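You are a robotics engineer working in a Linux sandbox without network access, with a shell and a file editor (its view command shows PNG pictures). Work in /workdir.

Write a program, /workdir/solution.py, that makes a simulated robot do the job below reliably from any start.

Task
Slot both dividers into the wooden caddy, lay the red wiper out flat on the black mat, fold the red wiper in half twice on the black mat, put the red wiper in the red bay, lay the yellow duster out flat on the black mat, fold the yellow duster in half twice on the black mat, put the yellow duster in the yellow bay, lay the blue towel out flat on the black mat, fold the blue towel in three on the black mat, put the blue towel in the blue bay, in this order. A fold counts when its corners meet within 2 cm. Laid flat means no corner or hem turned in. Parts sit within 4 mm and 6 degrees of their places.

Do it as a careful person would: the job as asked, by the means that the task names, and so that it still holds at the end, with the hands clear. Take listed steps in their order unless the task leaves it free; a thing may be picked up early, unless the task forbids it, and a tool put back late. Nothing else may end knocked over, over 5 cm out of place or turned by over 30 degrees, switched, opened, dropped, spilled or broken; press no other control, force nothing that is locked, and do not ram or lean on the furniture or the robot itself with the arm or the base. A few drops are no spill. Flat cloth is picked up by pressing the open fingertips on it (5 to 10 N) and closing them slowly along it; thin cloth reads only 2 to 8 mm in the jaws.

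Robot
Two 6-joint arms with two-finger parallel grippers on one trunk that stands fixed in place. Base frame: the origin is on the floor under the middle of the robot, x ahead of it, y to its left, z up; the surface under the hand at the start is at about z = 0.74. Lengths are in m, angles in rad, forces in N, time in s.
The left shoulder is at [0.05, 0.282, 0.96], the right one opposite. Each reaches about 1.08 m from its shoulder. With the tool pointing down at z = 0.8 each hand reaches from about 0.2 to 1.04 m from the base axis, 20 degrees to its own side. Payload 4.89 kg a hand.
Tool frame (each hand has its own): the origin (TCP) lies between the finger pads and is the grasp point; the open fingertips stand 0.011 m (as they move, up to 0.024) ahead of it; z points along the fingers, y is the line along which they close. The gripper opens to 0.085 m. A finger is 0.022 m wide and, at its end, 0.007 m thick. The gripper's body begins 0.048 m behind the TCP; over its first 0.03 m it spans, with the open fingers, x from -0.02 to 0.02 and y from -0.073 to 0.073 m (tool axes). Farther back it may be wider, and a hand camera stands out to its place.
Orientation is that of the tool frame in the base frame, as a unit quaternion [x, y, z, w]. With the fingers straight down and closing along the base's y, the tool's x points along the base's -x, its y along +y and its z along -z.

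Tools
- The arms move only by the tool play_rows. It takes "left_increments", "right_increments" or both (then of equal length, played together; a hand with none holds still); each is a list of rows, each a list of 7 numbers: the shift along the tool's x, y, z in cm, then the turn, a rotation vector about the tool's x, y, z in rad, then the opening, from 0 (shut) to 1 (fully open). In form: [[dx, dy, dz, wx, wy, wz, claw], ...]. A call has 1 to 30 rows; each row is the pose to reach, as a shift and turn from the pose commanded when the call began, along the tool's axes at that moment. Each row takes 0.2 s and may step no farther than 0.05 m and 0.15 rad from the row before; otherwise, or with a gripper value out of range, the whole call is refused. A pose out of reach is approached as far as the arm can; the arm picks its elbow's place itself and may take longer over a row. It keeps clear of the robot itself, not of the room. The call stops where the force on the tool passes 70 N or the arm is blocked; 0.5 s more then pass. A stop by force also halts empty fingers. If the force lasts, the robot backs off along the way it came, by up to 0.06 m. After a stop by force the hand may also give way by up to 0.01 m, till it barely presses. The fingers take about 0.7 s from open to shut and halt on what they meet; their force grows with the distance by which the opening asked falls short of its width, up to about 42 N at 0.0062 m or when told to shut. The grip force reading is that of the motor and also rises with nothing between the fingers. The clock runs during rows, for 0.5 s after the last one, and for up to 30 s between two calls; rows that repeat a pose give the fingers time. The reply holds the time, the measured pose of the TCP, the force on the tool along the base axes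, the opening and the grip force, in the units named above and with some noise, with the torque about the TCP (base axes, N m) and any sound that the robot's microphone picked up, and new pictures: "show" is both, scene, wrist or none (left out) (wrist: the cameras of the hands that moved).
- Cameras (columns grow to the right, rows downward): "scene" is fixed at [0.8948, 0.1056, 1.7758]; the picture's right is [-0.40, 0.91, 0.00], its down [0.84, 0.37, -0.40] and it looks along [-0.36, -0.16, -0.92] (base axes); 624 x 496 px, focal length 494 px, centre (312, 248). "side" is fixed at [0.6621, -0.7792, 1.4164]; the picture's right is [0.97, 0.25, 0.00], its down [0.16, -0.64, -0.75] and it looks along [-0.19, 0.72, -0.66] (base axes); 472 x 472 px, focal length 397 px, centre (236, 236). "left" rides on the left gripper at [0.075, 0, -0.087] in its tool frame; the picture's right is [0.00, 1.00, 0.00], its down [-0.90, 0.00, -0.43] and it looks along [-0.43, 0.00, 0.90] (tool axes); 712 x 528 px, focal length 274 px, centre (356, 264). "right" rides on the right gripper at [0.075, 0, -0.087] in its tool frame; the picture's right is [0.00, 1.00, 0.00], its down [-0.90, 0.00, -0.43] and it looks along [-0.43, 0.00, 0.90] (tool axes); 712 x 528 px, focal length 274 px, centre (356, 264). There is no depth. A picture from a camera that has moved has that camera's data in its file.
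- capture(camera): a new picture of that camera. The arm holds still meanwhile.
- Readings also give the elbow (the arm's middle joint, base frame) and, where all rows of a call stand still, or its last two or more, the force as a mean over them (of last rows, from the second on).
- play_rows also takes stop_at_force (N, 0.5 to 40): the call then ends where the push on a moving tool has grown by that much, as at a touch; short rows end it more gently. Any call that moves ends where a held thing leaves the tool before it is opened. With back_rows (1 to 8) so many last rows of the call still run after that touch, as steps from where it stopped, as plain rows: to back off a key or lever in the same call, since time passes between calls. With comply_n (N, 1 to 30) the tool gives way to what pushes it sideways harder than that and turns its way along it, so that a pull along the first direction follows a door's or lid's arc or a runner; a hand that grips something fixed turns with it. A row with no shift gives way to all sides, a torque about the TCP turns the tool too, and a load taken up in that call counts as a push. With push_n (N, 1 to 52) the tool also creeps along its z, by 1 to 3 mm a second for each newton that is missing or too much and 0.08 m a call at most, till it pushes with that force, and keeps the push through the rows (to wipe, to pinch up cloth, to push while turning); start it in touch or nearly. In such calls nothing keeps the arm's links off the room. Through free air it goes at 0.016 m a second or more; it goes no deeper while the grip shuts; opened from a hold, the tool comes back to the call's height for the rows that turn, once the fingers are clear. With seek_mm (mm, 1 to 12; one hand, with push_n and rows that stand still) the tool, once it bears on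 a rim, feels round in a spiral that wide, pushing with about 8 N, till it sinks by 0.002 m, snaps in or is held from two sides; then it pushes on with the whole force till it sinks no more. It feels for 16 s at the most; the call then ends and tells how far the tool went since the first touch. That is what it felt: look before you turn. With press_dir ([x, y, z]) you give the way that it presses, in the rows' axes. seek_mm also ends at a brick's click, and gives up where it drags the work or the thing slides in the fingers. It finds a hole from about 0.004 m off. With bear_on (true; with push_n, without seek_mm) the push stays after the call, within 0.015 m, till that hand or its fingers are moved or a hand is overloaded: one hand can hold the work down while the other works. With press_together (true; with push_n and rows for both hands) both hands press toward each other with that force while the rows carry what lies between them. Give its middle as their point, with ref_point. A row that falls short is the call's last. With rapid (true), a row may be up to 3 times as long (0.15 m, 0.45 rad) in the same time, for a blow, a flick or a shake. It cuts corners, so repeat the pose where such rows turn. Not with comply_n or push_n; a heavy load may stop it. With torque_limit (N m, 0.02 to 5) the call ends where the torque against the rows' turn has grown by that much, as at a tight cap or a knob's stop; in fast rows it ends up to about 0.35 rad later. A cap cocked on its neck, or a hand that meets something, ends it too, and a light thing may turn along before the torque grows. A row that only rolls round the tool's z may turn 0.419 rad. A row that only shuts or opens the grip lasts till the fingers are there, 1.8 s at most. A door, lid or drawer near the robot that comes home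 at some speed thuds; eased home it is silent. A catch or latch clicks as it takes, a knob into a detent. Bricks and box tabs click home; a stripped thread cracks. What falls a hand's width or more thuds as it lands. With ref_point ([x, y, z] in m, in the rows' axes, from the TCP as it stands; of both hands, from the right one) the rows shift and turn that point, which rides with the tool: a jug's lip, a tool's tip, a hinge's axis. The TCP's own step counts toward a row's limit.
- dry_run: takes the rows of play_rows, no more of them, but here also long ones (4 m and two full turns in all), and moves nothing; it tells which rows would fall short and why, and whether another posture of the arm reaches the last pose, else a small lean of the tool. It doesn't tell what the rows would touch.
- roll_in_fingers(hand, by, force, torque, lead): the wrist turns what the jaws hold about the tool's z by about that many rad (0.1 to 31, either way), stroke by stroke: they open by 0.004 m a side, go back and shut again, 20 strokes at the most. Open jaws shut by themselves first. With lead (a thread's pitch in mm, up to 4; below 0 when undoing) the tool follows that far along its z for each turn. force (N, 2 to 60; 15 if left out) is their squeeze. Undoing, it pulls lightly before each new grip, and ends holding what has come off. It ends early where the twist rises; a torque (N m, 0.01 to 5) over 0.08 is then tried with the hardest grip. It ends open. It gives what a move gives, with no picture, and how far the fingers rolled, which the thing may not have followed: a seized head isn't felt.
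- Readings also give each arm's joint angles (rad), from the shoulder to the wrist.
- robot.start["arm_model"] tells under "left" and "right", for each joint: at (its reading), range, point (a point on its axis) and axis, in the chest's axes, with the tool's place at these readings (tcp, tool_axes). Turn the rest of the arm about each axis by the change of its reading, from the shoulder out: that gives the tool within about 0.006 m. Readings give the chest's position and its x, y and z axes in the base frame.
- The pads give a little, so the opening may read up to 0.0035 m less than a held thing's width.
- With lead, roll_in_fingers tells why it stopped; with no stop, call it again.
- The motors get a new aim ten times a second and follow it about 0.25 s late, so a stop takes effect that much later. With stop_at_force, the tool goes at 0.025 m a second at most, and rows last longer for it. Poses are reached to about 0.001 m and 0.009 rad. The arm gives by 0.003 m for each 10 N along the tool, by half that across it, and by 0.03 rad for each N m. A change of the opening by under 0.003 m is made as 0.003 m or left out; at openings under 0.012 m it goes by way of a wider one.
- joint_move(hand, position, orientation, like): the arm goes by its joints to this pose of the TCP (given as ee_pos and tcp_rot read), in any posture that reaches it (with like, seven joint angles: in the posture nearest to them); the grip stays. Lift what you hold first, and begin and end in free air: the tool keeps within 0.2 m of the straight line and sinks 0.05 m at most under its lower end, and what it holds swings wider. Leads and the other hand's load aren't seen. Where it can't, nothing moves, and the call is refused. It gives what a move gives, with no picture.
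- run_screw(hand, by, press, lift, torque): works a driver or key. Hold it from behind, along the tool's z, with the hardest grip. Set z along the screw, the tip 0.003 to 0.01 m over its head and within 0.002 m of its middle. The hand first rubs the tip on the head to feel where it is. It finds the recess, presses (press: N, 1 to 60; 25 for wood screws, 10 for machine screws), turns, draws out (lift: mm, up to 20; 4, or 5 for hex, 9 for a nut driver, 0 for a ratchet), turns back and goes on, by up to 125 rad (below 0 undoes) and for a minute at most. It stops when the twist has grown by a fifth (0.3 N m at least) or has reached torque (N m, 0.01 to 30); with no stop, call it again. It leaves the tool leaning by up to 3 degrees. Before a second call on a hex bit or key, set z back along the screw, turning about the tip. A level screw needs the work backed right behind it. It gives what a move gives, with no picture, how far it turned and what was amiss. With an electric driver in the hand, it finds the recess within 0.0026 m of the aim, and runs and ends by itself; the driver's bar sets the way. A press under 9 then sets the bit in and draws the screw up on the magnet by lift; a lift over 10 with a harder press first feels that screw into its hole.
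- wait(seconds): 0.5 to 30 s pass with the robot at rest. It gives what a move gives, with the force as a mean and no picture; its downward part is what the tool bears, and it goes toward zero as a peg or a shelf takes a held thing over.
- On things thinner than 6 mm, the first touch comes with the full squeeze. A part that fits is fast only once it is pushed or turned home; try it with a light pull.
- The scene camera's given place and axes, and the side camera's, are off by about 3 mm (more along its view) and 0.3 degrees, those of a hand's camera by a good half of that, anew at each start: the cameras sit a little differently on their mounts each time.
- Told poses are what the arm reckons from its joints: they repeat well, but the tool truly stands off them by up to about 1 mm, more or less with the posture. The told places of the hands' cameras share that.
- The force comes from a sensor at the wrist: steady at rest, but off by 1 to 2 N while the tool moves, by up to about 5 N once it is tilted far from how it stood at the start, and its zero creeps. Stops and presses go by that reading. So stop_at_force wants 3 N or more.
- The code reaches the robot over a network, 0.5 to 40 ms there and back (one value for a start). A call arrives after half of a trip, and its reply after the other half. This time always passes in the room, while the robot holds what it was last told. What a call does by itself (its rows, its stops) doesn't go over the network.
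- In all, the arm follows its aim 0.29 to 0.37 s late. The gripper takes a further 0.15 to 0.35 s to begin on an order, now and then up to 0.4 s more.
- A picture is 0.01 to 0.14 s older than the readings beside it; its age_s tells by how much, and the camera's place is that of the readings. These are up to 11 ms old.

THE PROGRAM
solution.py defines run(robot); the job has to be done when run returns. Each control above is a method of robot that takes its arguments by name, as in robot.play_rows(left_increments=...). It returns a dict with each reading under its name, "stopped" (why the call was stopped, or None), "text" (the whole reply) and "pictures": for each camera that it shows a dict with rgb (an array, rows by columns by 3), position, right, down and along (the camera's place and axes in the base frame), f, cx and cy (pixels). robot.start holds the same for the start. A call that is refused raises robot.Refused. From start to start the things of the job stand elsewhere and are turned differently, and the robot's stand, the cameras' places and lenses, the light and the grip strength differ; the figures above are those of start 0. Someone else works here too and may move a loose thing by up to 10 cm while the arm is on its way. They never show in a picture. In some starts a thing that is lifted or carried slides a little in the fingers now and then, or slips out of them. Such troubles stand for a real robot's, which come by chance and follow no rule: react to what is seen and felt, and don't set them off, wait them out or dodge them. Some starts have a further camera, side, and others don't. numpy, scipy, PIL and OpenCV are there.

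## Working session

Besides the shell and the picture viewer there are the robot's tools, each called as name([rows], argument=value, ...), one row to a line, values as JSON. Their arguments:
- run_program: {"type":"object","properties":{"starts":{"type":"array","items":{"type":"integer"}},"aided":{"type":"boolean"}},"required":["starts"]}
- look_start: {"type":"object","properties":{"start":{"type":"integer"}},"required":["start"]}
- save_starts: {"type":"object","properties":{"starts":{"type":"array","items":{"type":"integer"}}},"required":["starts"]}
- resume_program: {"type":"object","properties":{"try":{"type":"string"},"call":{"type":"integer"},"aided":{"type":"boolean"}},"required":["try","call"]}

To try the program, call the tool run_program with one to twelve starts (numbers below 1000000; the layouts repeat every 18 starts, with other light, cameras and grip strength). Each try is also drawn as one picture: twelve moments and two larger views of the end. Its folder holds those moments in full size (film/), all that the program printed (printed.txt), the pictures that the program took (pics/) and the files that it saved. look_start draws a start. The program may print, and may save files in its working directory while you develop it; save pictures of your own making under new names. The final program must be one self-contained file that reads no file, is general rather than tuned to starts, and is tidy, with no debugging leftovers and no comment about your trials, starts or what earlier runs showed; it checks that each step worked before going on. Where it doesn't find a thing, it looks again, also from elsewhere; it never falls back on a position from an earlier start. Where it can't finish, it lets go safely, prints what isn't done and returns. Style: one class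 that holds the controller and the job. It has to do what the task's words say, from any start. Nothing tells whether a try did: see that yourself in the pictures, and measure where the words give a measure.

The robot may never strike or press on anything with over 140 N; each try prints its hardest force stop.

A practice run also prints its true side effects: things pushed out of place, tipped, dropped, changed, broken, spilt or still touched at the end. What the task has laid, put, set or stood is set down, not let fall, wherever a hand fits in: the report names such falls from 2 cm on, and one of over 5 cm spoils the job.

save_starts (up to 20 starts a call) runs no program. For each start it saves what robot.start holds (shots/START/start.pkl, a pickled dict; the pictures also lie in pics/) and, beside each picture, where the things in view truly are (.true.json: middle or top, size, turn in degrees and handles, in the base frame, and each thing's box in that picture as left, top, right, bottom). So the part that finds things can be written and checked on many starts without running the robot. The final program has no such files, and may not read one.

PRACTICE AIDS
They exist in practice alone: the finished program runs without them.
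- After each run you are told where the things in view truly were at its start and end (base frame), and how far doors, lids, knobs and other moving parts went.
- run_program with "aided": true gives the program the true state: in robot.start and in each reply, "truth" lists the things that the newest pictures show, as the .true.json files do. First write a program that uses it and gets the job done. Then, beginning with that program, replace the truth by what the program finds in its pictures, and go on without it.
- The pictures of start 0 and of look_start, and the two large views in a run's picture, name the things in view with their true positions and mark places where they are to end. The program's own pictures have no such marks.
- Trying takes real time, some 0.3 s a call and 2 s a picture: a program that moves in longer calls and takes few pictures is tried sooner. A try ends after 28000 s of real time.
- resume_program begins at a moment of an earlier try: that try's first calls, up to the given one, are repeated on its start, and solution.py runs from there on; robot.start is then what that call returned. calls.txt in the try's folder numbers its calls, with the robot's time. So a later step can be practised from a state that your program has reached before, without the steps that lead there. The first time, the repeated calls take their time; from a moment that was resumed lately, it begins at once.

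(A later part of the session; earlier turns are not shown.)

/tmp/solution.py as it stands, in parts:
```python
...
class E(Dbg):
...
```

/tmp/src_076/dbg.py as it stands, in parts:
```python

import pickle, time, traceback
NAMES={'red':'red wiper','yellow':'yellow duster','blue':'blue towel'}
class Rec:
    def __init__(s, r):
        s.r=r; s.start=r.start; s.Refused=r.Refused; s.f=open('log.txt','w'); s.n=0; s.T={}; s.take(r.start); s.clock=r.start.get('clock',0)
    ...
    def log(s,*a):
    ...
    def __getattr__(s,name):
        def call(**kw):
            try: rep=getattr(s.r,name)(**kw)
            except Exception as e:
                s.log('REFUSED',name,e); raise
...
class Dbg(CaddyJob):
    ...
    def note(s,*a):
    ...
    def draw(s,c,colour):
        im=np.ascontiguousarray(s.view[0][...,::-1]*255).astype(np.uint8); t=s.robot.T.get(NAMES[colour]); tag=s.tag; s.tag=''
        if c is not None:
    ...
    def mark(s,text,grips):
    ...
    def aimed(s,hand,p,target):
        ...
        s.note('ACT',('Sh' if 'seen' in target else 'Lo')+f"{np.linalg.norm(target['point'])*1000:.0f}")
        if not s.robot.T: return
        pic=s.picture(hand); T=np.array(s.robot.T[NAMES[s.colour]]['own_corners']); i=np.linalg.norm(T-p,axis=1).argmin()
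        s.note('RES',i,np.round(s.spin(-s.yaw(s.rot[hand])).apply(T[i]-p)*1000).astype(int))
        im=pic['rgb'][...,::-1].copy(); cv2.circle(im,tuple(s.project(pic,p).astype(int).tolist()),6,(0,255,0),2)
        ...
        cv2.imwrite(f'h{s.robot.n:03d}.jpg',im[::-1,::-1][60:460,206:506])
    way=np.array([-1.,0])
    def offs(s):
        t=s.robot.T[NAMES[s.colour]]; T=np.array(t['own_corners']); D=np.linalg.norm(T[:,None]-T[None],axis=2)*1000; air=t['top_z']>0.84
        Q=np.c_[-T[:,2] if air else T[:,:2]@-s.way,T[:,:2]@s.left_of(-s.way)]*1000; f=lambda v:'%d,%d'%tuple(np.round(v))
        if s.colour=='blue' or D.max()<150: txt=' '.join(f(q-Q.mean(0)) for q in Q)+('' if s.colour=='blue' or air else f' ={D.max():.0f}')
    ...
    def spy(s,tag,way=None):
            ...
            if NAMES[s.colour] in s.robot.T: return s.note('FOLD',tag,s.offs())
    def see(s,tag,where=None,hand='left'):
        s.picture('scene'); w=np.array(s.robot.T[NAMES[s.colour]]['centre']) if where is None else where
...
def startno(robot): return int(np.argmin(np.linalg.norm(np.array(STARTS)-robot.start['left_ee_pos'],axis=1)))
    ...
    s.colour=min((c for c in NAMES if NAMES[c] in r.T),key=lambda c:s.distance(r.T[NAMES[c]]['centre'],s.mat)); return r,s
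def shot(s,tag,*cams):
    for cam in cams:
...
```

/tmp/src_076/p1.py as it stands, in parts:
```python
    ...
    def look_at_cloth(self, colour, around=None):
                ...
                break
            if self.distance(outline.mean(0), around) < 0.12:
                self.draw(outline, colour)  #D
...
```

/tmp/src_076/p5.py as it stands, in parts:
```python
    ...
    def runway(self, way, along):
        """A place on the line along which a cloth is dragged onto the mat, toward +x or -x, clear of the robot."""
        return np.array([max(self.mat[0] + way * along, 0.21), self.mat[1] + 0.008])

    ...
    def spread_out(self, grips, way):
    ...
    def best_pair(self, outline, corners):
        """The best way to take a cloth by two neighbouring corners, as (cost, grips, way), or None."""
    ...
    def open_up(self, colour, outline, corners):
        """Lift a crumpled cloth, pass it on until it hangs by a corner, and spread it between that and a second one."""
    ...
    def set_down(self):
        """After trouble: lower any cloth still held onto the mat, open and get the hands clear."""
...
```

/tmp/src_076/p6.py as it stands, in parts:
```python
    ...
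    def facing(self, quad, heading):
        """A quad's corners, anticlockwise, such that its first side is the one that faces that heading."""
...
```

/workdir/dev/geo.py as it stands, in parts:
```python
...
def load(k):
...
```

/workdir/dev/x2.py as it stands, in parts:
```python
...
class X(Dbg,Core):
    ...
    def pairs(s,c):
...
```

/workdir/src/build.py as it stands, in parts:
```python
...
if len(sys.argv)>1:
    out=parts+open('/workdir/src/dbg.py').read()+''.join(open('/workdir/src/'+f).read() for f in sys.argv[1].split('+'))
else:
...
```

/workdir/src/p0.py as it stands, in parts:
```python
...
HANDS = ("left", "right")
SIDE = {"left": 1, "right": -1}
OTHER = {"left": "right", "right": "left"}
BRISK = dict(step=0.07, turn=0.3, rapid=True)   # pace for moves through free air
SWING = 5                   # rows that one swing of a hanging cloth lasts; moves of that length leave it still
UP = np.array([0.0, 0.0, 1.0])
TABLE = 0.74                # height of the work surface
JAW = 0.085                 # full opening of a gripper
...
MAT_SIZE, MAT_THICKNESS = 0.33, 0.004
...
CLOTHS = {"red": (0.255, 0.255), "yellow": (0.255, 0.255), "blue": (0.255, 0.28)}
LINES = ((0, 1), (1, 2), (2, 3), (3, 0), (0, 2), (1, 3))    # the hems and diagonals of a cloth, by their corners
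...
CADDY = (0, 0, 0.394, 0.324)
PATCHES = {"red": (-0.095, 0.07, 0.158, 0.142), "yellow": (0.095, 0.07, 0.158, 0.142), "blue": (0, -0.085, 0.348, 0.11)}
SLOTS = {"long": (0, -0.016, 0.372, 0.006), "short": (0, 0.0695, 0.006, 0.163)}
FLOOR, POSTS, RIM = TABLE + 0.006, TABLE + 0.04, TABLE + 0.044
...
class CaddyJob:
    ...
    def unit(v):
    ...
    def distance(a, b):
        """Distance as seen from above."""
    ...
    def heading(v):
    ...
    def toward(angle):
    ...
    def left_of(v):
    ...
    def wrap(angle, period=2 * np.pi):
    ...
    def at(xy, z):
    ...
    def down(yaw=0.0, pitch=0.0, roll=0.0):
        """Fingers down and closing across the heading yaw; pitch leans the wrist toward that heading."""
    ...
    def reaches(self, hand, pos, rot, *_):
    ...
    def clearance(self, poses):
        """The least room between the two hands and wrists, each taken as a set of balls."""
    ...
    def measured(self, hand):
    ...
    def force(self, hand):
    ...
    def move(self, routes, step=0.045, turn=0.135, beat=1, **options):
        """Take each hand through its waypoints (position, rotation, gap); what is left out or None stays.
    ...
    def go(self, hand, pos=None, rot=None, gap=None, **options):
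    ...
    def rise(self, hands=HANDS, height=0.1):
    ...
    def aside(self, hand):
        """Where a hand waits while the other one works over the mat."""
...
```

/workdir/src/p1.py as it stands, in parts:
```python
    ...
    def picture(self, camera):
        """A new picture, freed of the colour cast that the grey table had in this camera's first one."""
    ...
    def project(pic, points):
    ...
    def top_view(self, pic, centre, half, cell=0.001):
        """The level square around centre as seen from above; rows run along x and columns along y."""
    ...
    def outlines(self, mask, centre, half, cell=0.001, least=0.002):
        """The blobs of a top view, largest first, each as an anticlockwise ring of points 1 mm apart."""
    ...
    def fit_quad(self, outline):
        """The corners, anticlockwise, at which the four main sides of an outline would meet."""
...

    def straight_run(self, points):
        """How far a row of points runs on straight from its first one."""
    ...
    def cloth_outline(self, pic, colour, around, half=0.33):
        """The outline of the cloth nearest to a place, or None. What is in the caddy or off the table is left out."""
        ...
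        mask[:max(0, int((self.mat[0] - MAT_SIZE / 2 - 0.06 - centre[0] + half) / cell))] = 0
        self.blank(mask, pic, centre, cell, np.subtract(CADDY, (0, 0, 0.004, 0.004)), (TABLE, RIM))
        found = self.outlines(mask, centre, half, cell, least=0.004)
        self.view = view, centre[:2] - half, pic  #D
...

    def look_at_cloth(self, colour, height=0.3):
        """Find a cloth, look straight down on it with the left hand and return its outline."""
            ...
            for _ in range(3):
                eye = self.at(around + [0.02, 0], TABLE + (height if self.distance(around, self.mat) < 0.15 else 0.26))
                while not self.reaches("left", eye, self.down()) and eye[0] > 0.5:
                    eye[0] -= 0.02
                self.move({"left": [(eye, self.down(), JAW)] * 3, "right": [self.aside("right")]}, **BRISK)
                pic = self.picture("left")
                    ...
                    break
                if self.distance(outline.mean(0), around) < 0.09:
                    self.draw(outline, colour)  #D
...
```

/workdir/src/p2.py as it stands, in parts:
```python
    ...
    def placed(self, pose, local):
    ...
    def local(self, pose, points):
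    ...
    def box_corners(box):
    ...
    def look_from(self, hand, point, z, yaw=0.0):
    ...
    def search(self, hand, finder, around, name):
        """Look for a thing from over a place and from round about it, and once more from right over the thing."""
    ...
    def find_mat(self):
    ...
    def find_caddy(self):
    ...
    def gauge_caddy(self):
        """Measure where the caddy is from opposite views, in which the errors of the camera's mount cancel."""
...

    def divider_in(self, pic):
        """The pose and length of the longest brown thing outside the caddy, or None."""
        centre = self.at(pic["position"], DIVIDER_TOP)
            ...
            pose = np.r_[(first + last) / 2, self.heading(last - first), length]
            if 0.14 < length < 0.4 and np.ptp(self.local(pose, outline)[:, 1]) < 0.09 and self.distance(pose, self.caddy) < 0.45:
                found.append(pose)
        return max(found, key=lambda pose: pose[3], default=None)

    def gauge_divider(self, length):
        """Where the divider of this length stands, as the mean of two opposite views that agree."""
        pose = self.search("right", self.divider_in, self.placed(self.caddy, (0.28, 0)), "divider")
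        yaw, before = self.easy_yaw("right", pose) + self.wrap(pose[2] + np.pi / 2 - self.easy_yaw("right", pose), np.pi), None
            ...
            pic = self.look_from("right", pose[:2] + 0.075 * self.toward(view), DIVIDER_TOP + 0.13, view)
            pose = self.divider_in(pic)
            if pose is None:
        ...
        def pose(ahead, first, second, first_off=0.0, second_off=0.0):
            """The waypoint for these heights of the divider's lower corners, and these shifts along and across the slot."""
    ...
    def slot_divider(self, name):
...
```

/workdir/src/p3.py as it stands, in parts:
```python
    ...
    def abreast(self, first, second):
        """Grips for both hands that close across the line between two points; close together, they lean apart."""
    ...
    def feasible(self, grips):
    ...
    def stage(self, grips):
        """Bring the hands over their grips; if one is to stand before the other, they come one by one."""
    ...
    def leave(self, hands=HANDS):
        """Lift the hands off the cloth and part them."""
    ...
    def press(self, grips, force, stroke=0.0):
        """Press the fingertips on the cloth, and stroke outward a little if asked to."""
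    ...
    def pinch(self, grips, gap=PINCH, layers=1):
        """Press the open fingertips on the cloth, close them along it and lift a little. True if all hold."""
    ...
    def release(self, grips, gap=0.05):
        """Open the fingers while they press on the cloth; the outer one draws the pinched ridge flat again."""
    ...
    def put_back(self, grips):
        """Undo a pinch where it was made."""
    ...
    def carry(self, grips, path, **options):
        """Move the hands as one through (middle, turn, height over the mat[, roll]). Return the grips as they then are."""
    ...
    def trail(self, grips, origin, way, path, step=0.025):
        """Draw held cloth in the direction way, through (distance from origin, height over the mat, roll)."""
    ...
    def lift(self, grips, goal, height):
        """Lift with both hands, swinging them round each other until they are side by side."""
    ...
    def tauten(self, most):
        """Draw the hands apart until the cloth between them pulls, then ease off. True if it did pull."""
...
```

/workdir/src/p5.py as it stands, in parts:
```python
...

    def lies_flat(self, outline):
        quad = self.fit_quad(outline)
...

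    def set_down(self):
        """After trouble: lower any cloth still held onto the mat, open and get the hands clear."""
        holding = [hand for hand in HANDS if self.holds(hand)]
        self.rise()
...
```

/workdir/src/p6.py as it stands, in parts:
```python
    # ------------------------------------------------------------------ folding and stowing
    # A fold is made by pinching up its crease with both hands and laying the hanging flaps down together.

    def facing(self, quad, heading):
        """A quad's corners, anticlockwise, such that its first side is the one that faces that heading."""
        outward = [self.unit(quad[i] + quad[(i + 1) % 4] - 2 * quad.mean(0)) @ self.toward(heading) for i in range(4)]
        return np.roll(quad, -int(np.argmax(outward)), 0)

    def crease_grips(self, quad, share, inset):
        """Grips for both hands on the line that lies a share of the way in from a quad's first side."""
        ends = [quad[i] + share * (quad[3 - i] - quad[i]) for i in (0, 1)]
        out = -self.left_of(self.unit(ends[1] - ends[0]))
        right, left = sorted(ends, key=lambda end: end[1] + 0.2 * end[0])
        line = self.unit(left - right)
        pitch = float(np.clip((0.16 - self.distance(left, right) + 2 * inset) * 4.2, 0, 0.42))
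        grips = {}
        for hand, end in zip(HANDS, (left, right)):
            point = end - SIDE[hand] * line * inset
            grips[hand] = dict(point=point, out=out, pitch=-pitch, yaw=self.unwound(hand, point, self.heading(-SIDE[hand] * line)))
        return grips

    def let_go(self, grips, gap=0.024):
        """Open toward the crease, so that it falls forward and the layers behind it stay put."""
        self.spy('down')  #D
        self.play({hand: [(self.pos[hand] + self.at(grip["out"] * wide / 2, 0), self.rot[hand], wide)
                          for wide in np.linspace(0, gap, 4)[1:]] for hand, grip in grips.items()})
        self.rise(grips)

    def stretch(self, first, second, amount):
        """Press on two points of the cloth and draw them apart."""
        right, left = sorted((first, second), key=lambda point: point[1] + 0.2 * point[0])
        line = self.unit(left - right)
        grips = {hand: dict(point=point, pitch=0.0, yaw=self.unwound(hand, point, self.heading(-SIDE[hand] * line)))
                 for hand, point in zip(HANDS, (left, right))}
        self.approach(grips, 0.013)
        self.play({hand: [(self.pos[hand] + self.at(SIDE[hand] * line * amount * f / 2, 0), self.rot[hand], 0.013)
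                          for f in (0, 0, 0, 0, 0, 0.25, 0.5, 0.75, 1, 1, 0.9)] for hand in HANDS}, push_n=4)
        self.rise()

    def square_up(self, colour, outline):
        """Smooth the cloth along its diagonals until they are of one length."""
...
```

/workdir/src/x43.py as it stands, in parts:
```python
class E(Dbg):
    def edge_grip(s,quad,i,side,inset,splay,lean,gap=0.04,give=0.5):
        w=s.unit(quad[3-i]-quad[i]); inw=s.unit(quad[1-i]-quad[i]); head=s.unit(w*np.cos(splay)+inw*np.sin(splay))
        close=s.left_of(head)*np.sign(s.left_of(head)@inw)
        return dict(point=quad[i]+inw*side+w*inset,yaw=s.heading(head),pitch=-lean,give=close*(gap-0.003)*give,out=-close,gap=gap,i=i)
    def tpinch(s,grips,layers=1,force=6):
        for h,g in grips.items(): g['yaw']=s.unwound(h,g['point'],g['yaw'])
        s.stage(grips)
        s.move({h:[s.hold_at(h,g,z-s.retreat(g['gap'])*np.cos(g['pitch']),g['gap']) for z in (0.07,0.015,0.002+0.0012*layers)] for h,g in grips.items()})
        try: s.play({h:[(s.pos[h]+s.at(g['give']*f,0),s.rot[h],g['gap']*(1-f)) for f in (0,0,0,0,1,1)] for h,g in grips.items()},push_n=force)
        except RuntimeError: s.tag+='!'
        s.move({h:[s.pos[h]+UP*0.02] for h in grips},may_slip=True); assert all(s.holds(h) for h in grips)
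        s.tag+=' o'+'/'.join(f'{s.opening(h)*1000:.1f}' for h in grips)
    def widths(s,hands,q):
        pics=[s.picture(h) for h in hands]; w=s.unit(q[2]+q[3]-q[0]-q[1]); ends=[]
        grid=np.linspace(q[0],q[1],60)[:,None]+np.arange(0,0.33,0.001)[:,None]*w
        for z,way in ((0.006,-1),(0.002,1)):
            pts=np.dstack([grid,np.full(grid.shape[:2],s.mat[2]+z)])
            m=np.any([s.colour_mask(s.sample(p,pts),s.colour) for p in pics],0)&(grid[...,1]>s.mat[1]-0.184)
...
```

```bash
cd /workdir && python3 - <<'E'
p='src/p2.py'; s=open(p).read()
s=s.replace('def divider_in(self, pic):\n        """The pose and length of the longest brown thing outside the caddy, or None."""','def divider_in(self, pic, wanted):\n        """The pose and length of the brown bar outside the caddy that is most like a divider of this length, or None."""')
s=s.replace('if 0.14 < length < 0.4 and np.ptp(self.local(pose, outline)[:, 1]) < 0.09 and self.distance(pose, self.caddy) < 0.45:','if 0.7 < length / wanted < 1.15 and np.ptp(self.local(pose, outline)[:, 1]) < 0.1:')
s=s.replace('return max(found, key=lambda pose: pose[3], default=None)','return min(found, key=lambda pose: abs(pose[3] - wanted) + 0.3 * self.distance(pose, centre), default=None)')
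s=s.replace('self.search("right", self.divider_in,','self.search("right", lambda pic: self.divider_in(pic, length),').replace('pose = self.divider_in(pic)','pose = self.divider_in(pic, length)')
open(p,'w').write(s)

p='src/p5.py'; s=open(p).read()
old=s[s.index('    def lies_flat'):s.index('    def set_down')]
s=s.replace(old,'''    def survey(self, colour, outline):
        """How a nearly flat cloth falls short of its shape: at its corners, along its LINES and anywhere on its hems."""
        quad = self.facing(self.fit_quad(outline), 0)
        tips = outline[np.linalg.norm(outline[:, None] - quad, axis=2).argmin(0)]
        lengths = np.array([self.distance(tips[i], tips[j]) for i, j in LINES])
        size = CLOTHS[colour][::1 if lengths[:4] @ [-1, 1, -1, 1] > 0 else -1]
        ring = np.float32(quad * 1000)
        return dict(quad=quad, tips=tips, lacking=np.linalg.norm(quad - tips, axis=1),
                    short=np.r_[size, size, [np.hypot(*size)] * 2] - lengths,
                    astray=max(abs(cv2.pointPolygonTest(ring, (1000 * x, 1000 * y), True)) for x, y in outline[::4]) / 1000)

    def on_mat(self, outline):
        return np.abs(outline - self.mat[:2]).max() < MAT_SIZE / 2 + 0.002

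    def wipe_out(self, ends, lacking):
        """Skim outward over two opposite corners, each while the other hand pins the cloth, to turn back what lies on top."""
        line = self.unit(ends[1] - ends[0])
        insets = np.clip(2 * lacking + 0.025, 0.065, 0.09)
        grips = self.abreast(ends[0] + line * insets[0], ends[1] - line * insets[1])
        if not self.feasible(grips):
            return
        self.stage(grips)
        self.press(grips, 3)
        for hand, grip in grips.items():
            start, out = self.pos[hand], self.at(grip["out"], 0)
            corner = max((ends - grip["point"]) @ grip["out"])
            past = min(corner + 0.015, (grip["point"][1] - self.mat[1] + 0.162) / max(-out[1], 0.01))
            self.move({hand: [start + out * along + UP * height for along, height in (
                (0, 0.0035), (past, 0.0035), (past, 0.02), (corner - 0.025, 0.02), (corner - 0.025, 0))]}, step=0.012)
        self.leave()

    def stretch(self, first, second, amount):
        """Press on two points of the cloth and draw them apart."""
        grips = self.abreast(first, second)
        self.stage(grips)
        self.press(grips, 3, min(amount / 2 + 0.003, 0.012))
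        self.leave()

    def smooth(self, colour, outline):
        """Work the last flaws out of a cloth that is spread on the mat. Return its outline and whether it lies flat."""
        flaws = self.survey(colour, outline)
        turned = [first for first in (0, 1) if flaws["lacking"][first::2].max() > 0.012]
        turned = turned or [0, 1] * int(flaws["short"][:4].max() > 0.02)
        for first in turned:
            self.note('ACT', 'W')  #D
            self.wipe_out(flaws["quad"][first::2], flaws["lacking"][first::2])
        tries = np.zeros(len(LINES))
        for count in range(7):
            if turned or count:
                outline = self.look_at_cloth(colour)
                flaws = self.survey(colour, outline)
            self.note('FLAT', np.int32(flaws["short"] * 1000), np.int32(flaws["lacking"] * 1000), int(flaws["astray"] * 1000))  #D
            if flaws["lacking"].max() > 0.018 or flaws["short"][:4].max() > 0.032:
                return outline, False
            points = [tip + self.unit(flaws["quad"].mean(0) - tip) * 0.024 for tip in flaws["tips"]]
            needs = np.r_[flaws["short"][:4], 0.8 * (flaws["short"][4:] - flaws["short"][:3:-1])]
            urges = (needs - 0.005 * tries) * [self.feasible(self.abreast(points[i], points[j])) for i, j in LINES]
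            worst = urges.argmax()
            if urges[worst] < 0.0065 or count == 6:
                break
            tries[worst] += 1
            self.note('ACT', f's{worst}:{needs[worst] * 1000:.0f}')  #D
            self.stretch(*(points[i] for i in LINES[worst]), needs[worst])
        return outline, self.on_mat(outline) and max(flaws["lacking"].max(), flaws["astray"] + 0.002, needs.max()) < 0.0125

    def lay_flat(self, colour):
        """Lay a cloth out flat on the mat and return its outline."""
        for _ in range(20):
            try:
                outline = self.look_at_cloth(colour)
                area = self.area(outline)
                spread = area > 0.8 * np.prod(CLOTHS[colour]) and self.area(self.fit_quad(outline)) < area + 0.003
                smoothed = spread and self.on_mat(outline)
                if smoothed:
                    outline, flat = self.smooth(colour, outline)
                    if flat:
                        return outline
                corners = self.corners(outline)
                pair = self.best_pair(outline, corners) if area > 0.028 else None
                if not pair:
                    self.open_up(colour, outline, corners)
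                    continue
                _, grips, way = pair
                self.mark('PF'[int(smoothed)], grips.values())  #D
                if self.pinch(grips):
                    self.spread_out(grips, -way if smoothed else way)   # turned over, what was tucked under lies on top
                else:
                    self.put_back(grips)
            except RuntimeError as trouble:
                self.set_down(trouble)
        raise RuntimeError(f"the {colour} cloth does not come to lie flat")

''')
s=s.replace('''    def set_down(self):
        """After trouble: lower any cloth still held onto the mat, open and get the hands clear."""
''','''    def set_down(self, trouble):
        """After trouble: lower any cloth still held onto the mat, open and get the hands clear."""
        print(f"trouble: {trouble}")
        self.note('TROUBLE', trouble); self.tag += ' !'  #D
''')
open(p,'w').write(s)

p='src/p1.py'; s=open(p).read()
s=s.replace('''    def straight_run(''','''    def facing(self, quad, heading):
        """A quad's corners, anticlockwise, such that its first side is the one that faces that heading."""
        outward = [self.unit(quad[i] + quad[(i + 1) % 4] - 2 * quad.mean(0)) @ self.toward(heading) for i in range(4)]
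        return np.roll(quad, -int(np.argmax(outward)), 0)

    def straight_run(''')
open(p,'w').write(s)

open('src/p6.py','w').write('''    # ------------------------------------------------------------------ folding

    def ridge_grips(self, quad, share, inset, give=0.0):
        """Grips for both hands on the line that lies a share of the way in from a quad's first side."""
        first, second = (quad[i] + share * (quad[3 - i] - quad[i]) for i in (0, 1))
        line = self.unit(second - first)
        out = -self.left_of(line)
        return {hand: dict(grip, out=out, give=-out * give)
                for hand, grip in self.abreast(first + line * inset, second - line * inset).items()}

    def take(self, grips, gap, layers=1):
        self.stage(grips)
        if not self.pinch(grips, gap, layers):
            self.put_back(grips)
            raise RuntimeError("a pinch came up empty")

    def lower_hem(self, colour):
        """The two corners that trail on the mat beyond the hands, each as the nearer hand sees it."""
        ends = []
        for hand in HANDS:
            outline = self.cloth_outline(self.picture(hand), colour, self.mat)
            if outline is None:
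                raise RuntimeError(f"the {colour} cloth is not in sight")
            ends.append(outline[np.argmax(outline @ [1, 0.7 * SIDE[hand]])])
        self.hem(ends)  #D
        return np.array(ends)

    def lay_flap(self, grips, point, way, height=0.006):
        """Set a pinched ridge down with its flap pointing ahead, and draw it flat."""
        path = ((-0.005, 0.04, -0.55), (0.008, 0.023, -0.55), (0, height, -0.45), (0, height, 0))
        grips = self.trail(grips, point, way, path, step=0.015)
        self.spy('down')  #D
        self.release(grips, self.draw_gap)

    def fold_once(self, colour, outline):
        """Hang the cloth up by its far hem, trail its lower half face down on the mat and lay the upper half back on it."""
        grips = self.ridge_grips(self.facing(self.fit_quad(outline), 0), 1 / 6, 0.014, give=0.023)
        self.take(grips, 0.048)
        middle = self.mat[:2] + [0, 0.005]
        grips = self.lift(grips, middle + AHEAD * 0.18, 0.23)
        self.tauten(0.03)
        self.carry(grips, [(middle + AHEAD * 0.18, 0, 0.21)], beat=SWING)
        self.trail(grips, middle, AHEAD, ((0.12, 0.175, 0), (-0.02, 0.085, 0)), step=0.035)
        ends = self.lower_hem(colour)
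        if self.distance(*ends) < 0.228:
            self.trail(grips, middle, AHEAD, ((-0.08, 0.04, 0),))
            self.lay_flap(grips, middle - AHEAD * 0.085, -AHEAD)
            raise RuntimeError("a lower corner is turned in")
        way = -self.left_of(self.unit(ends[0] - ends[1]))
        grips = self.carry(grips, [(ends.mean(0) - way * 0.105, self.heading(way), 0.06)], step=0.025)
        self.lay_flap(grips, self.lower_hem(colour).mean(0) - way * 0.06, way)

    def set_crease(self, quad, insets):
        """Pat a quad's first side flat, at pairs of places that lie these distances in from its ends."""
        line = self.unit(quad[1] - quad[0])
        first, second = quad[:2] + self.left_of(line) * 0.006
        for near, far in insets:
            grips = self.abreast(first + line * near, second - line * far)
            self.stage(grips)
            self.press(grips, 8)
            self.rise()
        self.leave()

    def fold_again(self, quad):
        """Pinch up the middle of the half folded cloth and trail its two hanging flaps down together."""
        grips = self.ridge_grips(self.facing(quad, np.pi / 2), 0.5, 0.014)
        self.take(grips, 0.056, 2)
        grips = self.lift(grips, self.mat[:2] - AHEAD * 0.12, 0.14)
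        self.spy('air')  #D
        path = ((-0.12, 0.12, 0.1), (-0.08, 0.1, 0.3), (-0.03, 0.08, 0.3), (0.03, 0.04, 0.3), (0.07, 0.008, 0.3), (0.11, 0.005, 0.3))
        self.let_go(self.trail(grips, self.mat[:2], AHEAD, path))

    def fold_in_three(self, quad):
        """Pinch up the line a third of the way in from a quad's first side and lay it on the opposite side."""
        grips = self.ridge_grips(quad, 1 / 3, 0.025)
        self.take(grips, 0.048)
        start, end = self.middle(grips), quad[2:].mean(0)
        way, third = self.unit(end - start), self.distance(start, end) / 2
        path = [(-(third - 0.01) * np.cos(angle), 0.008 + (third - 0.025) * np.sin(angle), 0)
                for angle in np.linspace(0, np.pi, 9)[2:]]
        self.let_go(self.trail(grips, (start + end) / 2, way, path, step=0.02))

    def let_go(self, grips):
        """Open toward the pinched crease, so that it falls forward and the layers behind it stay put."""
        self.spy('down')  #D
        routes = {}
        for hand, grip in grips.items():
            opened = self.pos[hand] + self.at(grip["out"] * 0.008, 0.003)
            routes[hand] = [(None, None, 0.024), opened, opened, opened, opened + self.at(grip["out"] * 0.02, 0.07)]
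        self.move(routes, step=0.025)
        self.leave(grips)

    def folded(self, colour, size):
        """The quad of a folded cloth, its first side facing ahead, if it has this size and clean edges."""
        outline = self.look_at_cloth(colour, 0.2)
        flaws = self.survey(colour, outline)
        sides = np.linalg.norm(flaws["quad"] - np.roll(flaws["quad"], -1, 0), axis=1)
        self.judge(sides, flaws)  #D
        if np.abs(sides - np.tile(size, 2)).max() > 0.022 or flaws["astray"] > 0.02:
            raise RuntimeError(f"the corners of the {colour} cloth do not meet")
        return flaws["quad"]

    # ------------------------------------------------------------------ stowing

    def draw_into_bay(self, grips, colour, length, path):
        """Lift a cloth that hangs this long and trail it over the near wall of its bay, from which the path is reckoned."""
        x, y, size, _ = PATCHES[colour]
        wall, way = self.placed(self.caddy, (x - size / 2 - 0.01, y)), self.toward(self.caddy[2])
        out = grips["right"]["out"]
        start, turn = self.middle(grips), self.wrap(self.heading(way) - self.heading(out))
        self.carry(grips, [(start - out * length * back, 0, length * up + over)
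                           for back, up, over in ((0.1, 0.5, 0), (0.7, 1, 0), (0.8, 1, 0.065))], step=0.03)
        grips = self.carry(grips, [(wall - way * 0.02, turn, length + over, 0.45) for over in (0.065, 0.025)], beat=SWING)
        self.spy('air')  #D
        return self.trail(grips, wall, way, path)

    def stow_packet(self, colour, quad):
        """Take a twice folded cloth by both ends of its last crease and draw it into its bay."""
        share = 1 - 0.122 / self.distance(quad[:2].mean(0), quad[2:].mean(0))
        grips = {hand: dict(grip, roll=0.1) for hand, grip in self.ridge_grips(quad, share, 0.016, give=0.019).items()}
        self.take(grips, 0.042, 3)
        path = ((0.02, 0.105, 0.45), (0.07, 0.06, 0.35), (0.11, 0.02, 0.15), (0.135, 0.008, 0.1))
        self.let_go(self.draw_into_bay(grips, colour, 0.107, path))

    def stow_strip(self, colour, quad):
        """Take a cloth that is folded in three by one end and draw it along its bay."""
        quad = self.facing(quad, -np.pi / 2)
        end, out = quad[:2].mean(0), self.unit(quad[:2].mean(0) - quad.mean(0))
        length = 2 * self.distance(end, quad.mean(0))
        grips = {"right": dict(point=end - out * length / 6, out=out, yaw=self.heading(out) + np.pi / 2, pitch=0.0, give=-out * 0.014)}
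        self.take(grips, 0.058, 3)
        drop = 0.75 * length
        grips = self.draw_into_bay(grips, colour, drop, ((0.04, drop - 0.01, 0.2), (0.15, 0.1, 0), (0.24, 0.05, -0.2)))
        way = self.toward(self.caddy[2])
        self.lay_flap(grips, self.middle(grips) + way * 0.02, way, 0.01)

''')
p='src/p0.py'; s=open(p).read()
s=s.replace("TABLE = 0.74 ","AHEAD = np.array([1.0, 0.0])\nTABLE = 0.74 ")
open(p,'w').write(s)
open('src/p8.py','w').write('''    # ------------------------------------------------------------------ the job

    def put_away(self, colour):
        """Lay a cloth out flat, fold it and put it in its bay."""
        outline = self.lay_flat(colour)
        self.note('RES', 'flat', int(self.robot.clock))  #D
        side = CLOTHS[colour][0]
        if colour == "blue":
            quad = self.facing(self.fit_quad(outline), 0)
            size = self.distance(*quad[:2]), self.distance(*quad[1:3]) / 3
            self.fold_in_three(quad)
            self.set_crease(self.folded(colour, size), [(0.02, 0.02)])
            self.stow_strip(colour, self.folded(colour, size))
        else:
            self.fold_once(colour, outline)
            self.set_crease(self.facing(self.folded(colour, (side, side / 2)), np.pi), [(0.02, 0.088), (0.088, 0.02)])
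            self.fold_again(self.folded(colour, (side, side / 2)))
            self.stow_packet(colour, self.folded(colour, (side / 2, side / 2)))

''')
s=open('src/dbg.py').read()
s=s[:s.index('    def see(s,tag')]+'''    draw_gap=0.07
    def hem(s,ends):
        t=s.robot.T.get(NAMES[s.colour]); e=''
        if t: T=np.array(t['own_corners']); T=T[np.argsort(T[:,2])[:2]]; e=f'/{s.distance(*T)*1000:.0f} e{s.distance(T.mean(0),np.mean(ends,0))*1000:.0f}'
        s.note('FOLD',f'hem a{(np.mean(ends,0)-s.mat[:2])[0]*1000:.0f} s{s.distance(*ends)*1000:.0f}{e}')
    def close(s,pic,c,txt):
        im=np.ascontiguousarray(s.top_view(pic,c,0.165,0.0005)[...,::-1]*255).clip(0,255).astype(np.uint8)
        for p in s.robot.T[NAMES[s.colour]]['own_corners'] if s.robot.T else []:
            cv2.circle(im,tuple(int(x) for x in ((p[:2]-c[:2]+0.165)*2000)[::-1]),3,(255,255,0),-1)
        cv2.putText(im,txt,(5,650),0,1,(0,255,255),2,cv2.LINE_AA); cv2.imwrite(f'f{s.robot.n:03d}.jpg',im)
    def judge(s,sides,flaws):
        s.note('FOLD','Q'+'/'.join('%d'%x for x in sides*1000)+f" a{flaws['astray']*1000:.0f}"+s.lasttag,s.offs()); os.remove(s.imname)
        s.close(s.view[2],s.at(flaws['quad'].mean(0),s.mat[2]+0.003),s.offs())
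    def inbay(s):
        c=s.at(s.placed(s.caddy,PATCHES[s.colour]),FLOOR); s.move({'left':[s.aside('left')]},**BRISK); pic=s.look_from('right',c+[0.03,0,0],TABLE+0.22)
        s.note('FOLD','BAY'+s.tag,s.offs()); s.tag=''; s.close(pic,c,s.offs())
    def held(s,tag):
        txt=tag+' F%.0f'%s.force('right')[2]
        if s.robot.T:
            s.picture('right'); pos=s.measured('right')[0]; t=min((s.robot.T[n+' divider'] for n in SLOTS if n+' divider' in s.robot.T),key=lambda t:s.distance(t['centre'],pos))
            txt+=' '+','.join('%.0f'%x for x in (t['centre']-pos)*1000)+f" t{t['tilt']} z{(t['foot_top_z'][0]-0.7)*1000:.0f}"
        s.note('RES',txt)
'''+s[s.index('STARTS='):s.index('def shot(')]
s=s.replace("import pickle, time","import os, pickle, time").replace("    def offs(s):\n","    def offs(s):\n        if not s.robot.T: return ''\n").replace("way=np.array([-1.,0])","way=np.array([1.,0])")
s=s.replace("tag=s.tag; s.tag=''","s.lasttag=tag=s.tag; s.tag=''; s.colour=colour").replace("*255).astype(np.uint8)","*255).clip(0,255).astype(np.uint8)")
s=s.replace("        if not s.robot.T: return\n        pic=s.picture(hand); T=","        return\n        pic=s.picture(hand); T=")
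s=s.replace("        def call(**kw):\n","        def call(**kw):\n            if s.clock>s.cap: raise TimeUp\n").replace("class Rec:\n","class TimeUp(BaseException): pass\nclass Rec:\n    cap=1e9\n")
open('src/dbg.py','w').write(s)
open('src/e77.py','w').write('''class E(Dbg):
    def lay_flat(s,colour):
        o=Dbg.lay_flat(s,colour); s.robot.cap=min(max(s.robot.cap,s.robot.clock+150),CAP+130); return o
def run(robot):
    k=startno(robot); r=Rec(robot); s=E(r); r.cap=CAP
    try:
        s.find_mat(); s.find_caddy()
        for name in SLOTS if DIV(k) else ():
            try: s.gauge_caddy(); s.note('RES',s.slot_divider(name),int(r.clock))
            except RuntimeError as e: s.note('TROUBLE',e); s.go('right',gap=0.03); s.rise(height=0.2); break
        for colour in ORDER(k):
            s.colour=colour
            while True:
                try: s.put_away(colour); s.inbay(); s.note('RES','stowed',int(r.clock)); break
                except RuntimeError as e: s.set_down(e)
    except TimeUp: pass
    except Exception: r.log(traceback.format_exc())
''')
E
sh dev/v.sh e77.py "CAP=330" "DIV=lambda k:k%2==0" "ORDER=lambda k:np.roll(list(NAMES),-(k%3)).tolist()"; python3 - <<'E'
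import sys; sys.path.insert(0,'/workdir/dev')
from geo import *
print([(k,load(k)[1].get('black mat',{}).get('top',[0,0])[:2]) for k in range(18)])
E
```

```text
[(0, [0.412, 0.125]), (1, [0.462, 0.025]), (2, [0.512, 0.075]), (3, [0.412, 0.025]), (4, [0.462, 0.025]), (5, [0.412, 0.125]), (6, [0.512, 0.075]), (7, [0.362, -0.025]), (8, [0.512, 0.125]), (9, [0.512, 0.075]), (10, [0.462, 0.075]), (11, [0.512, 0.075]), (12, [0.512, 0.025]), (13, [0.462, 0.125]), (14, [0.362, 0.025]), (15, [0.462, 0.075]), (16, [0.462, 0.075]), (17, [0.412, 0.175])]
```

```bash
cd /workdir && python3 - <<'E'
def sub(p,*pairs):
    s=open(p).read()
    for a,b in zip(pairs[::2],pairs[1::2]):
        assert a in s,a
        s=s.replace(a,b)
    open(p,'w').write(s)
open('dev/ed.py','w').write('''def sub(p,*pairs):
    p='/workdir/src/'+p; s=open(p).read()
    for a,b in zip(pairs[::2],pairs[1::2]):
        if isinstance(a,tuple): i=s.index(a[0]); j=s.index(a[1],i+1) if a[1] else len(s); s=s[:i]+b+s[j:]
        else:
            assert a in s,a
            s=s.replace(a,b)
    open(p,'w').write(s)
''')
sub('src/p6.py','''            self.trail(grips, middle, AHEAD, ((-0.08, 0.04, 0),))
            self.lay_flap(grips, middle - AHEAD * 0.085, -AHEAD)
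''','''            self.carry(grips, [(self.runway(1, along), 0, height) for along, height in ((-0.2, 0.22), (-0.13, 0.175), (0.04, 0.05))])
            self.lay_flap(grips, middle + AHEAD * 0.065, AHEAD)
''')
sub('src/p5.py','self.mat[1] + 0.008])','min(self.mat[1] + 0.008, 0.16)])')
sub('src/p8.py','self.facing(self.fit_quad(outline), 0)','self.facing(self.fit_quad(outline), np.pi)','self.set_crease(self.folded(colour, size), [','self.set_crease(self.facing(self.folded(colour, size), np.pi), [')
sub('src/p6.py','self.look_at_cloth(colour, 0.2)','self.look_at_cloth(colour, (0.11, 0, 0.19))')
sub('src/p1.py','height=0.3):','eye=(0, 0, 0.32)):','''                eye = self.at(around + [0.02, 0], TABLE + (height if self.distance(around, self.mat) < 0.15 else 0.26))
                while not self.reaches("left", eye, self.down()) and eye[0] > 0.5:
                    eye[0] -= 0.02
                self.move({"left": [(eye, self.down(), JAW)] * 3,''','''                pos = self.at(around, TABLE) + (eye if self.distance(around, self.mat) < 0.15 else UP * 0.26)
                while not self.reaches("left", pos, self.down()) and pos[0] > 0.5:
                    pos[0] -= 0.02
                self.move({"left": [(pos, self.down(), JAW)] * 3,''','around) < 0.09:','around) < 0.12:','np.subtract(CADDY, (0, 0, 0.004, 0.004))','np.add(CADDY, (0, 0, 0.01, 0.01))',
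'found = self.outlines(mask, centre, half, cell, least=0.004)','found = [outline for outline in self.outlines(mask, centre, half, cell, least=0.004) if self.area(outline) < 0.09]')
open('src/fake.py','w').write('''# offline smoke test: kinematic fake robot with a drawn scene; reports poses that the arm model calls out of reach
import sys,os,traceback,numpy as np,cv2
from scipy.spatial.transform import Rotation as R
sys.path.insert(0,'/workdir/dev'); from geo import *
os.makedirs('/tmp/f',exist_ok=True); os.chdir('/tmp/f'); S=solution
RGB={'red':(180,45,40),'yellow':(200,160,20),'blue':(40,80,160)}
class F:
    class Refused(Exception): pass
    def __init__(s,k):
        s.start,T=load(k); s.st=dict(s.start); s.st.pop('pictures'); s.mat=np.array(T['black mat']['top']); s.cad=np.r_[s.mat[:2]+[.055,-.35],0]; s.rng=np.random.default_rng(k); s.bad=set(); s.n={}; s.calls=set()
    def play_rows(s,**kw):
        P={}; names=[f.name for f in traceback.extract_stack()]; s.calls|=set(names); where='/'.join([n for n in names if n not in('play','move','go','call','play_rows','carry','trail')][-2:])
        for h in('left','right'):
            rows=kw.get(h+'_increments'); r=R.from_quat(s.st[h+'_tcp_rot']); P[h]=[(np.array(s.st[h+'_ee_pos']),r)]*30
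            if not rows: continue
            assert 1<=len(rows)<=30; a=np.vstack([np.zeros(7),rows]); m=3 if kw.get('rapid') else 1
            assert np.linalg.norm(np.diff(a[:,:3],axis=0),axis=1).max()<=5*m+1e-6, 'step'
            rs=R.from_rotvec(a[:,3:6]); assert (rs[:-1].inv()*rs[1:]).magnitude().max()<=0.15*m,'turn'
            assert a[:,6].min()>=0 and a[:,6].max()<=1
            P[h]=[(s.st[h+'_ee_pos']+r.apply(x[:3])/100,r*q) for x,q in zip(a[1:],rs[1:])]; n=len(rows)
            if not all(J.reaches(h,*p) for p in P[h]): s.bad.add('reach '+h+' '+where)
            s.st[h+'_ee_pos']=np.round(P[h][-1][0],4).tolist(); s.st[h+'_tcp_rot']=P[h][-1][1].as_quat().tolist(); s.st[h+'_opening']=max(0.003,a[-1,6]*0.085)
        if min(J.clearance({h:P[h][i] for h in P}) for i in range(n-1,-1,-2))<0.002: s.bad.add('touch '+where)
        s.st['clock']+=0.5+0.2*n; s.st['stopped']=None; s.st['text']=''
        return dict(s.st)
    def capture(s,camera):
        h=camera; r=R.from_quat(s.st[h+'_tcp_rot']); fr=[f for f,_ in traceback.walk_stack(sys._getframe())]; names=[f.f_code.co_name for f in fr]; loc={k:v for f in fr[:0:-1] for k,v in f.f_locals.items()}
        p=dict(rgb=np.full((528,712,3),170,np.uint8),f=274,cx=356,cy=264,position=s.st[h+'_ee_pos']+r.apply([.075,0,-.087]),right=r.apply([0,1,0]),down=r.apply([-.9025,0,-.4307]),along=r.apply([-.4307,0,.9025]))
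        def poly(P,c):
            if ((P-p['position'])@p['along']).min()>.02: cv2.fillPoly(p['rgb'],[np.int32(J.project(p,P)*16)],c,cv2.LINE_AA,4)
        def box(pose,b,z,c): poly(np.c_[J.placed(np.array(pose),J.box_corners(b)),[z]*4],c)
        col=loc.get('colour','red'); m=np.r_[s.mat[:2],0]
        if r.apply([0,0,1])[2]>-0.5:
            o=S.OTHER[h]; poly(s.st[o+'_ee_pos']+R.from_quat(s.st[o+'_tcp_rot']).apply([[0,0,0],[.06,0,.24],[0,.02,.34],[-.03,.05,.25]]),RGB[col])
        else:
            box(m,(0,0,.33,.33),.744,(60,60,62)); box(s.cad,S.CADDY,.746,(200,165,120))
            for c,b in S.PATCHES.items(): box(s.cad,b,.746,RGB[c])
            for n,x in (('long',.29),('short',.25)): box(s.cad,(x,0,.006,max(S.SLOTS[n][2:])),.796,(105,75,55))
            if 'folded' in names: box(m+[.06,0,.05],(0,0,*loc['size'][::-1]),.746,RGB[col])
            elif 'lower_hem' in names: box(m+[.06,0,.05],(0,0,.12,.25),.746,RGB[col])
            elif 'look_at_cloth' in names:
                n=s.n[col]=s.n.get(col,0)+1
                if n<=2: box(m+{'red':(.26,0,.3),'yellow':(.42,0,.3),'blue':(.22,.28,.3)}[col],(0,0,.1,.17),.746,RGB[col])
                else:
                    q=J.placed(m+[0,0,s.rng.uniform(-.15,.15)],J.box_corners((0,0,*S.CLOTHS[col])))+s.rng.normal(0,.005*(n<9),(4,2))
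                    if n<6: q=np.vstack([q[1:],q[0]*.84+q[3]*.16,q[0]*.84+q[1]*.16])
                    poly(np.c_[q,[.746]*len(q)],RGB[col])
        return {'pictures':{camera:p}}
for k in map(int,sys.argv[1:]):
    f=F(k); S.run(f)
    L=open('log.txt').read().split('\\n'); print(k,int(f.st['clock']),'; '.join(l[4:60].replace('ACT ','') for l in L if l.startswith(('  * ACT','  * TROUBLE')))[:300],f.bad); print('\\n'.join(l for l in L if l and not l.startswith(('#','  * ')))[-700:],end='')
''')
E
sh dev/v.sh e77.py "CAP=1330" "DIV=lambda k:1" "ORDER=lambda k:np.roll(list(NAMES),-(k%3)).tolist()"; time python3 src/fake.py 7 17 12
```

```text
7 203 S; Sh247; W; F; W; s1:10 set()

                    ~~~~~~~~~~~^^^^^^^^^^^^^^^^^
  File "/workdir/solution.py", line 1010, in smooth
    self.stretch(*(points[i] for i in LINES[worst]), needs[worst])
    ~~~~~~~~~~~~^^^^^^^^^^^^^^^^^^^^^^^^^^^^^^^^^^^^^^^^^^^^^^^^^^
  File "/workdir/solution.py", line 983, in stretch
    self.press(grips, 3, min(amount / 2 + 0.003, 0.012))
    ~~~~~~~~~~^^^^^^^^^^^^^^^^^^^^^^^^^^^^^^^^^^^^^^^^^^
  File "/workdir/solution.py", line 675, in press
    shifts = [0] * 5 + [stroke / 2, stroke, stroke - 0.003, stroke - 0.003] * (stroke > 0)
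                       ~~~~~~~~~~~~~~~~~~~~~~~~~~~~~~~~~~~~~~~~~~~~~~~~~~~~~^~~~~~~~~~~~~~
TypeError: can't multiply sequence by non-int of type 'numpy.bool'17 383 S; Sh247; W; F; W; F; S; Sh247; W; F; W; s5:18 {'reach left spread_out/lift', 'reach left spread_out/tauten', 'reach left lay_flat/pinch', 'reach left release/rise', 'reach left drag_down/release', 'reach left spread_out/drag_down', 'reach left pinch/approach', 'reach left open_up/drag_down'}

                    ~~~~~~~~~~~^^^^^^^^^^^^^^^^^
  File "/workdir/solution.py", line 1010, in smooth
    self.stretch(*(points[i] for i in LINES[worst]), needs[worst])
    ~~~~~~~~~~~~^^^^^^^^^^^^^^^^^^^^^^^^^^^^^^^^^^^^^^^^^^^^^^^^^^
  File "/workdir/solution.py", line 983, in stretch
    self.press(grips, 3, min(amount / 2 + 0.003, 0.012))
    ~~~~~~~~~~^^^^^^^^^^^^^^^^^^^^^^^^^^^^^^^^^^^^^^^^^^
  File "/workdir/solution.py", line 675, in press
    shifts = [0] * 5 + [stroke / 2, stroke, stroke - 0.003, stroke - 0.003] * (stroke > 0)
                       ~~~~~~~~~~~~~~~~~~~~~~~~~~~~~~~~~~~~~~~~~~~~~~~~~~~~~^~~~~~~~~~~~~~
TypeError: can't multiply sequence by non-int of type 'numpy.bool'12 389 S; Sh247; W; F; W; S; Sh247; W; F; W; s0:10 set()

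                    ~~~~~~~~~~~^^^^^^^^^^^^^^^^^
  File "/workdir/solution.py", line 1010, in smooth
    self.stretch(*(points[i] for i in LINES[worst]), needs[worst])
    ~~~~~~~~~~~~^^^^^^^^^^^^^^^^^^^^^^^^^^^^^^^^^^^^^^^^^^^^^^^^^^
  File "/workdir/solution.py", line 983, in stretch
    self.press(grips, 3, min(amount / 2 + 0.003, 0.012))
    ~~~~~~~~~~^^^^^^^^^^^^^^^^^^^^^^^^^^^^^^^^^^^^^^^^^^
  File "/workdir/solution.py", line 675, in press
    shifts = [0] * 5 + [stroke / 2, stroke, stroke - 0.003, stroke - 0.003] * (stroke > 0)
                       ~~~~~~~~~~~~~~~~~~~~~~~~~~~~~~~~~~~~~~~~~~~~~~~~~~~~~^~~~~~~~~~~~~~
TypeError: can't multiply sequence by non-int of type 'numpy.bool'
real	0m21.543s
user	0m21.492s
sys	0m0.878s
```

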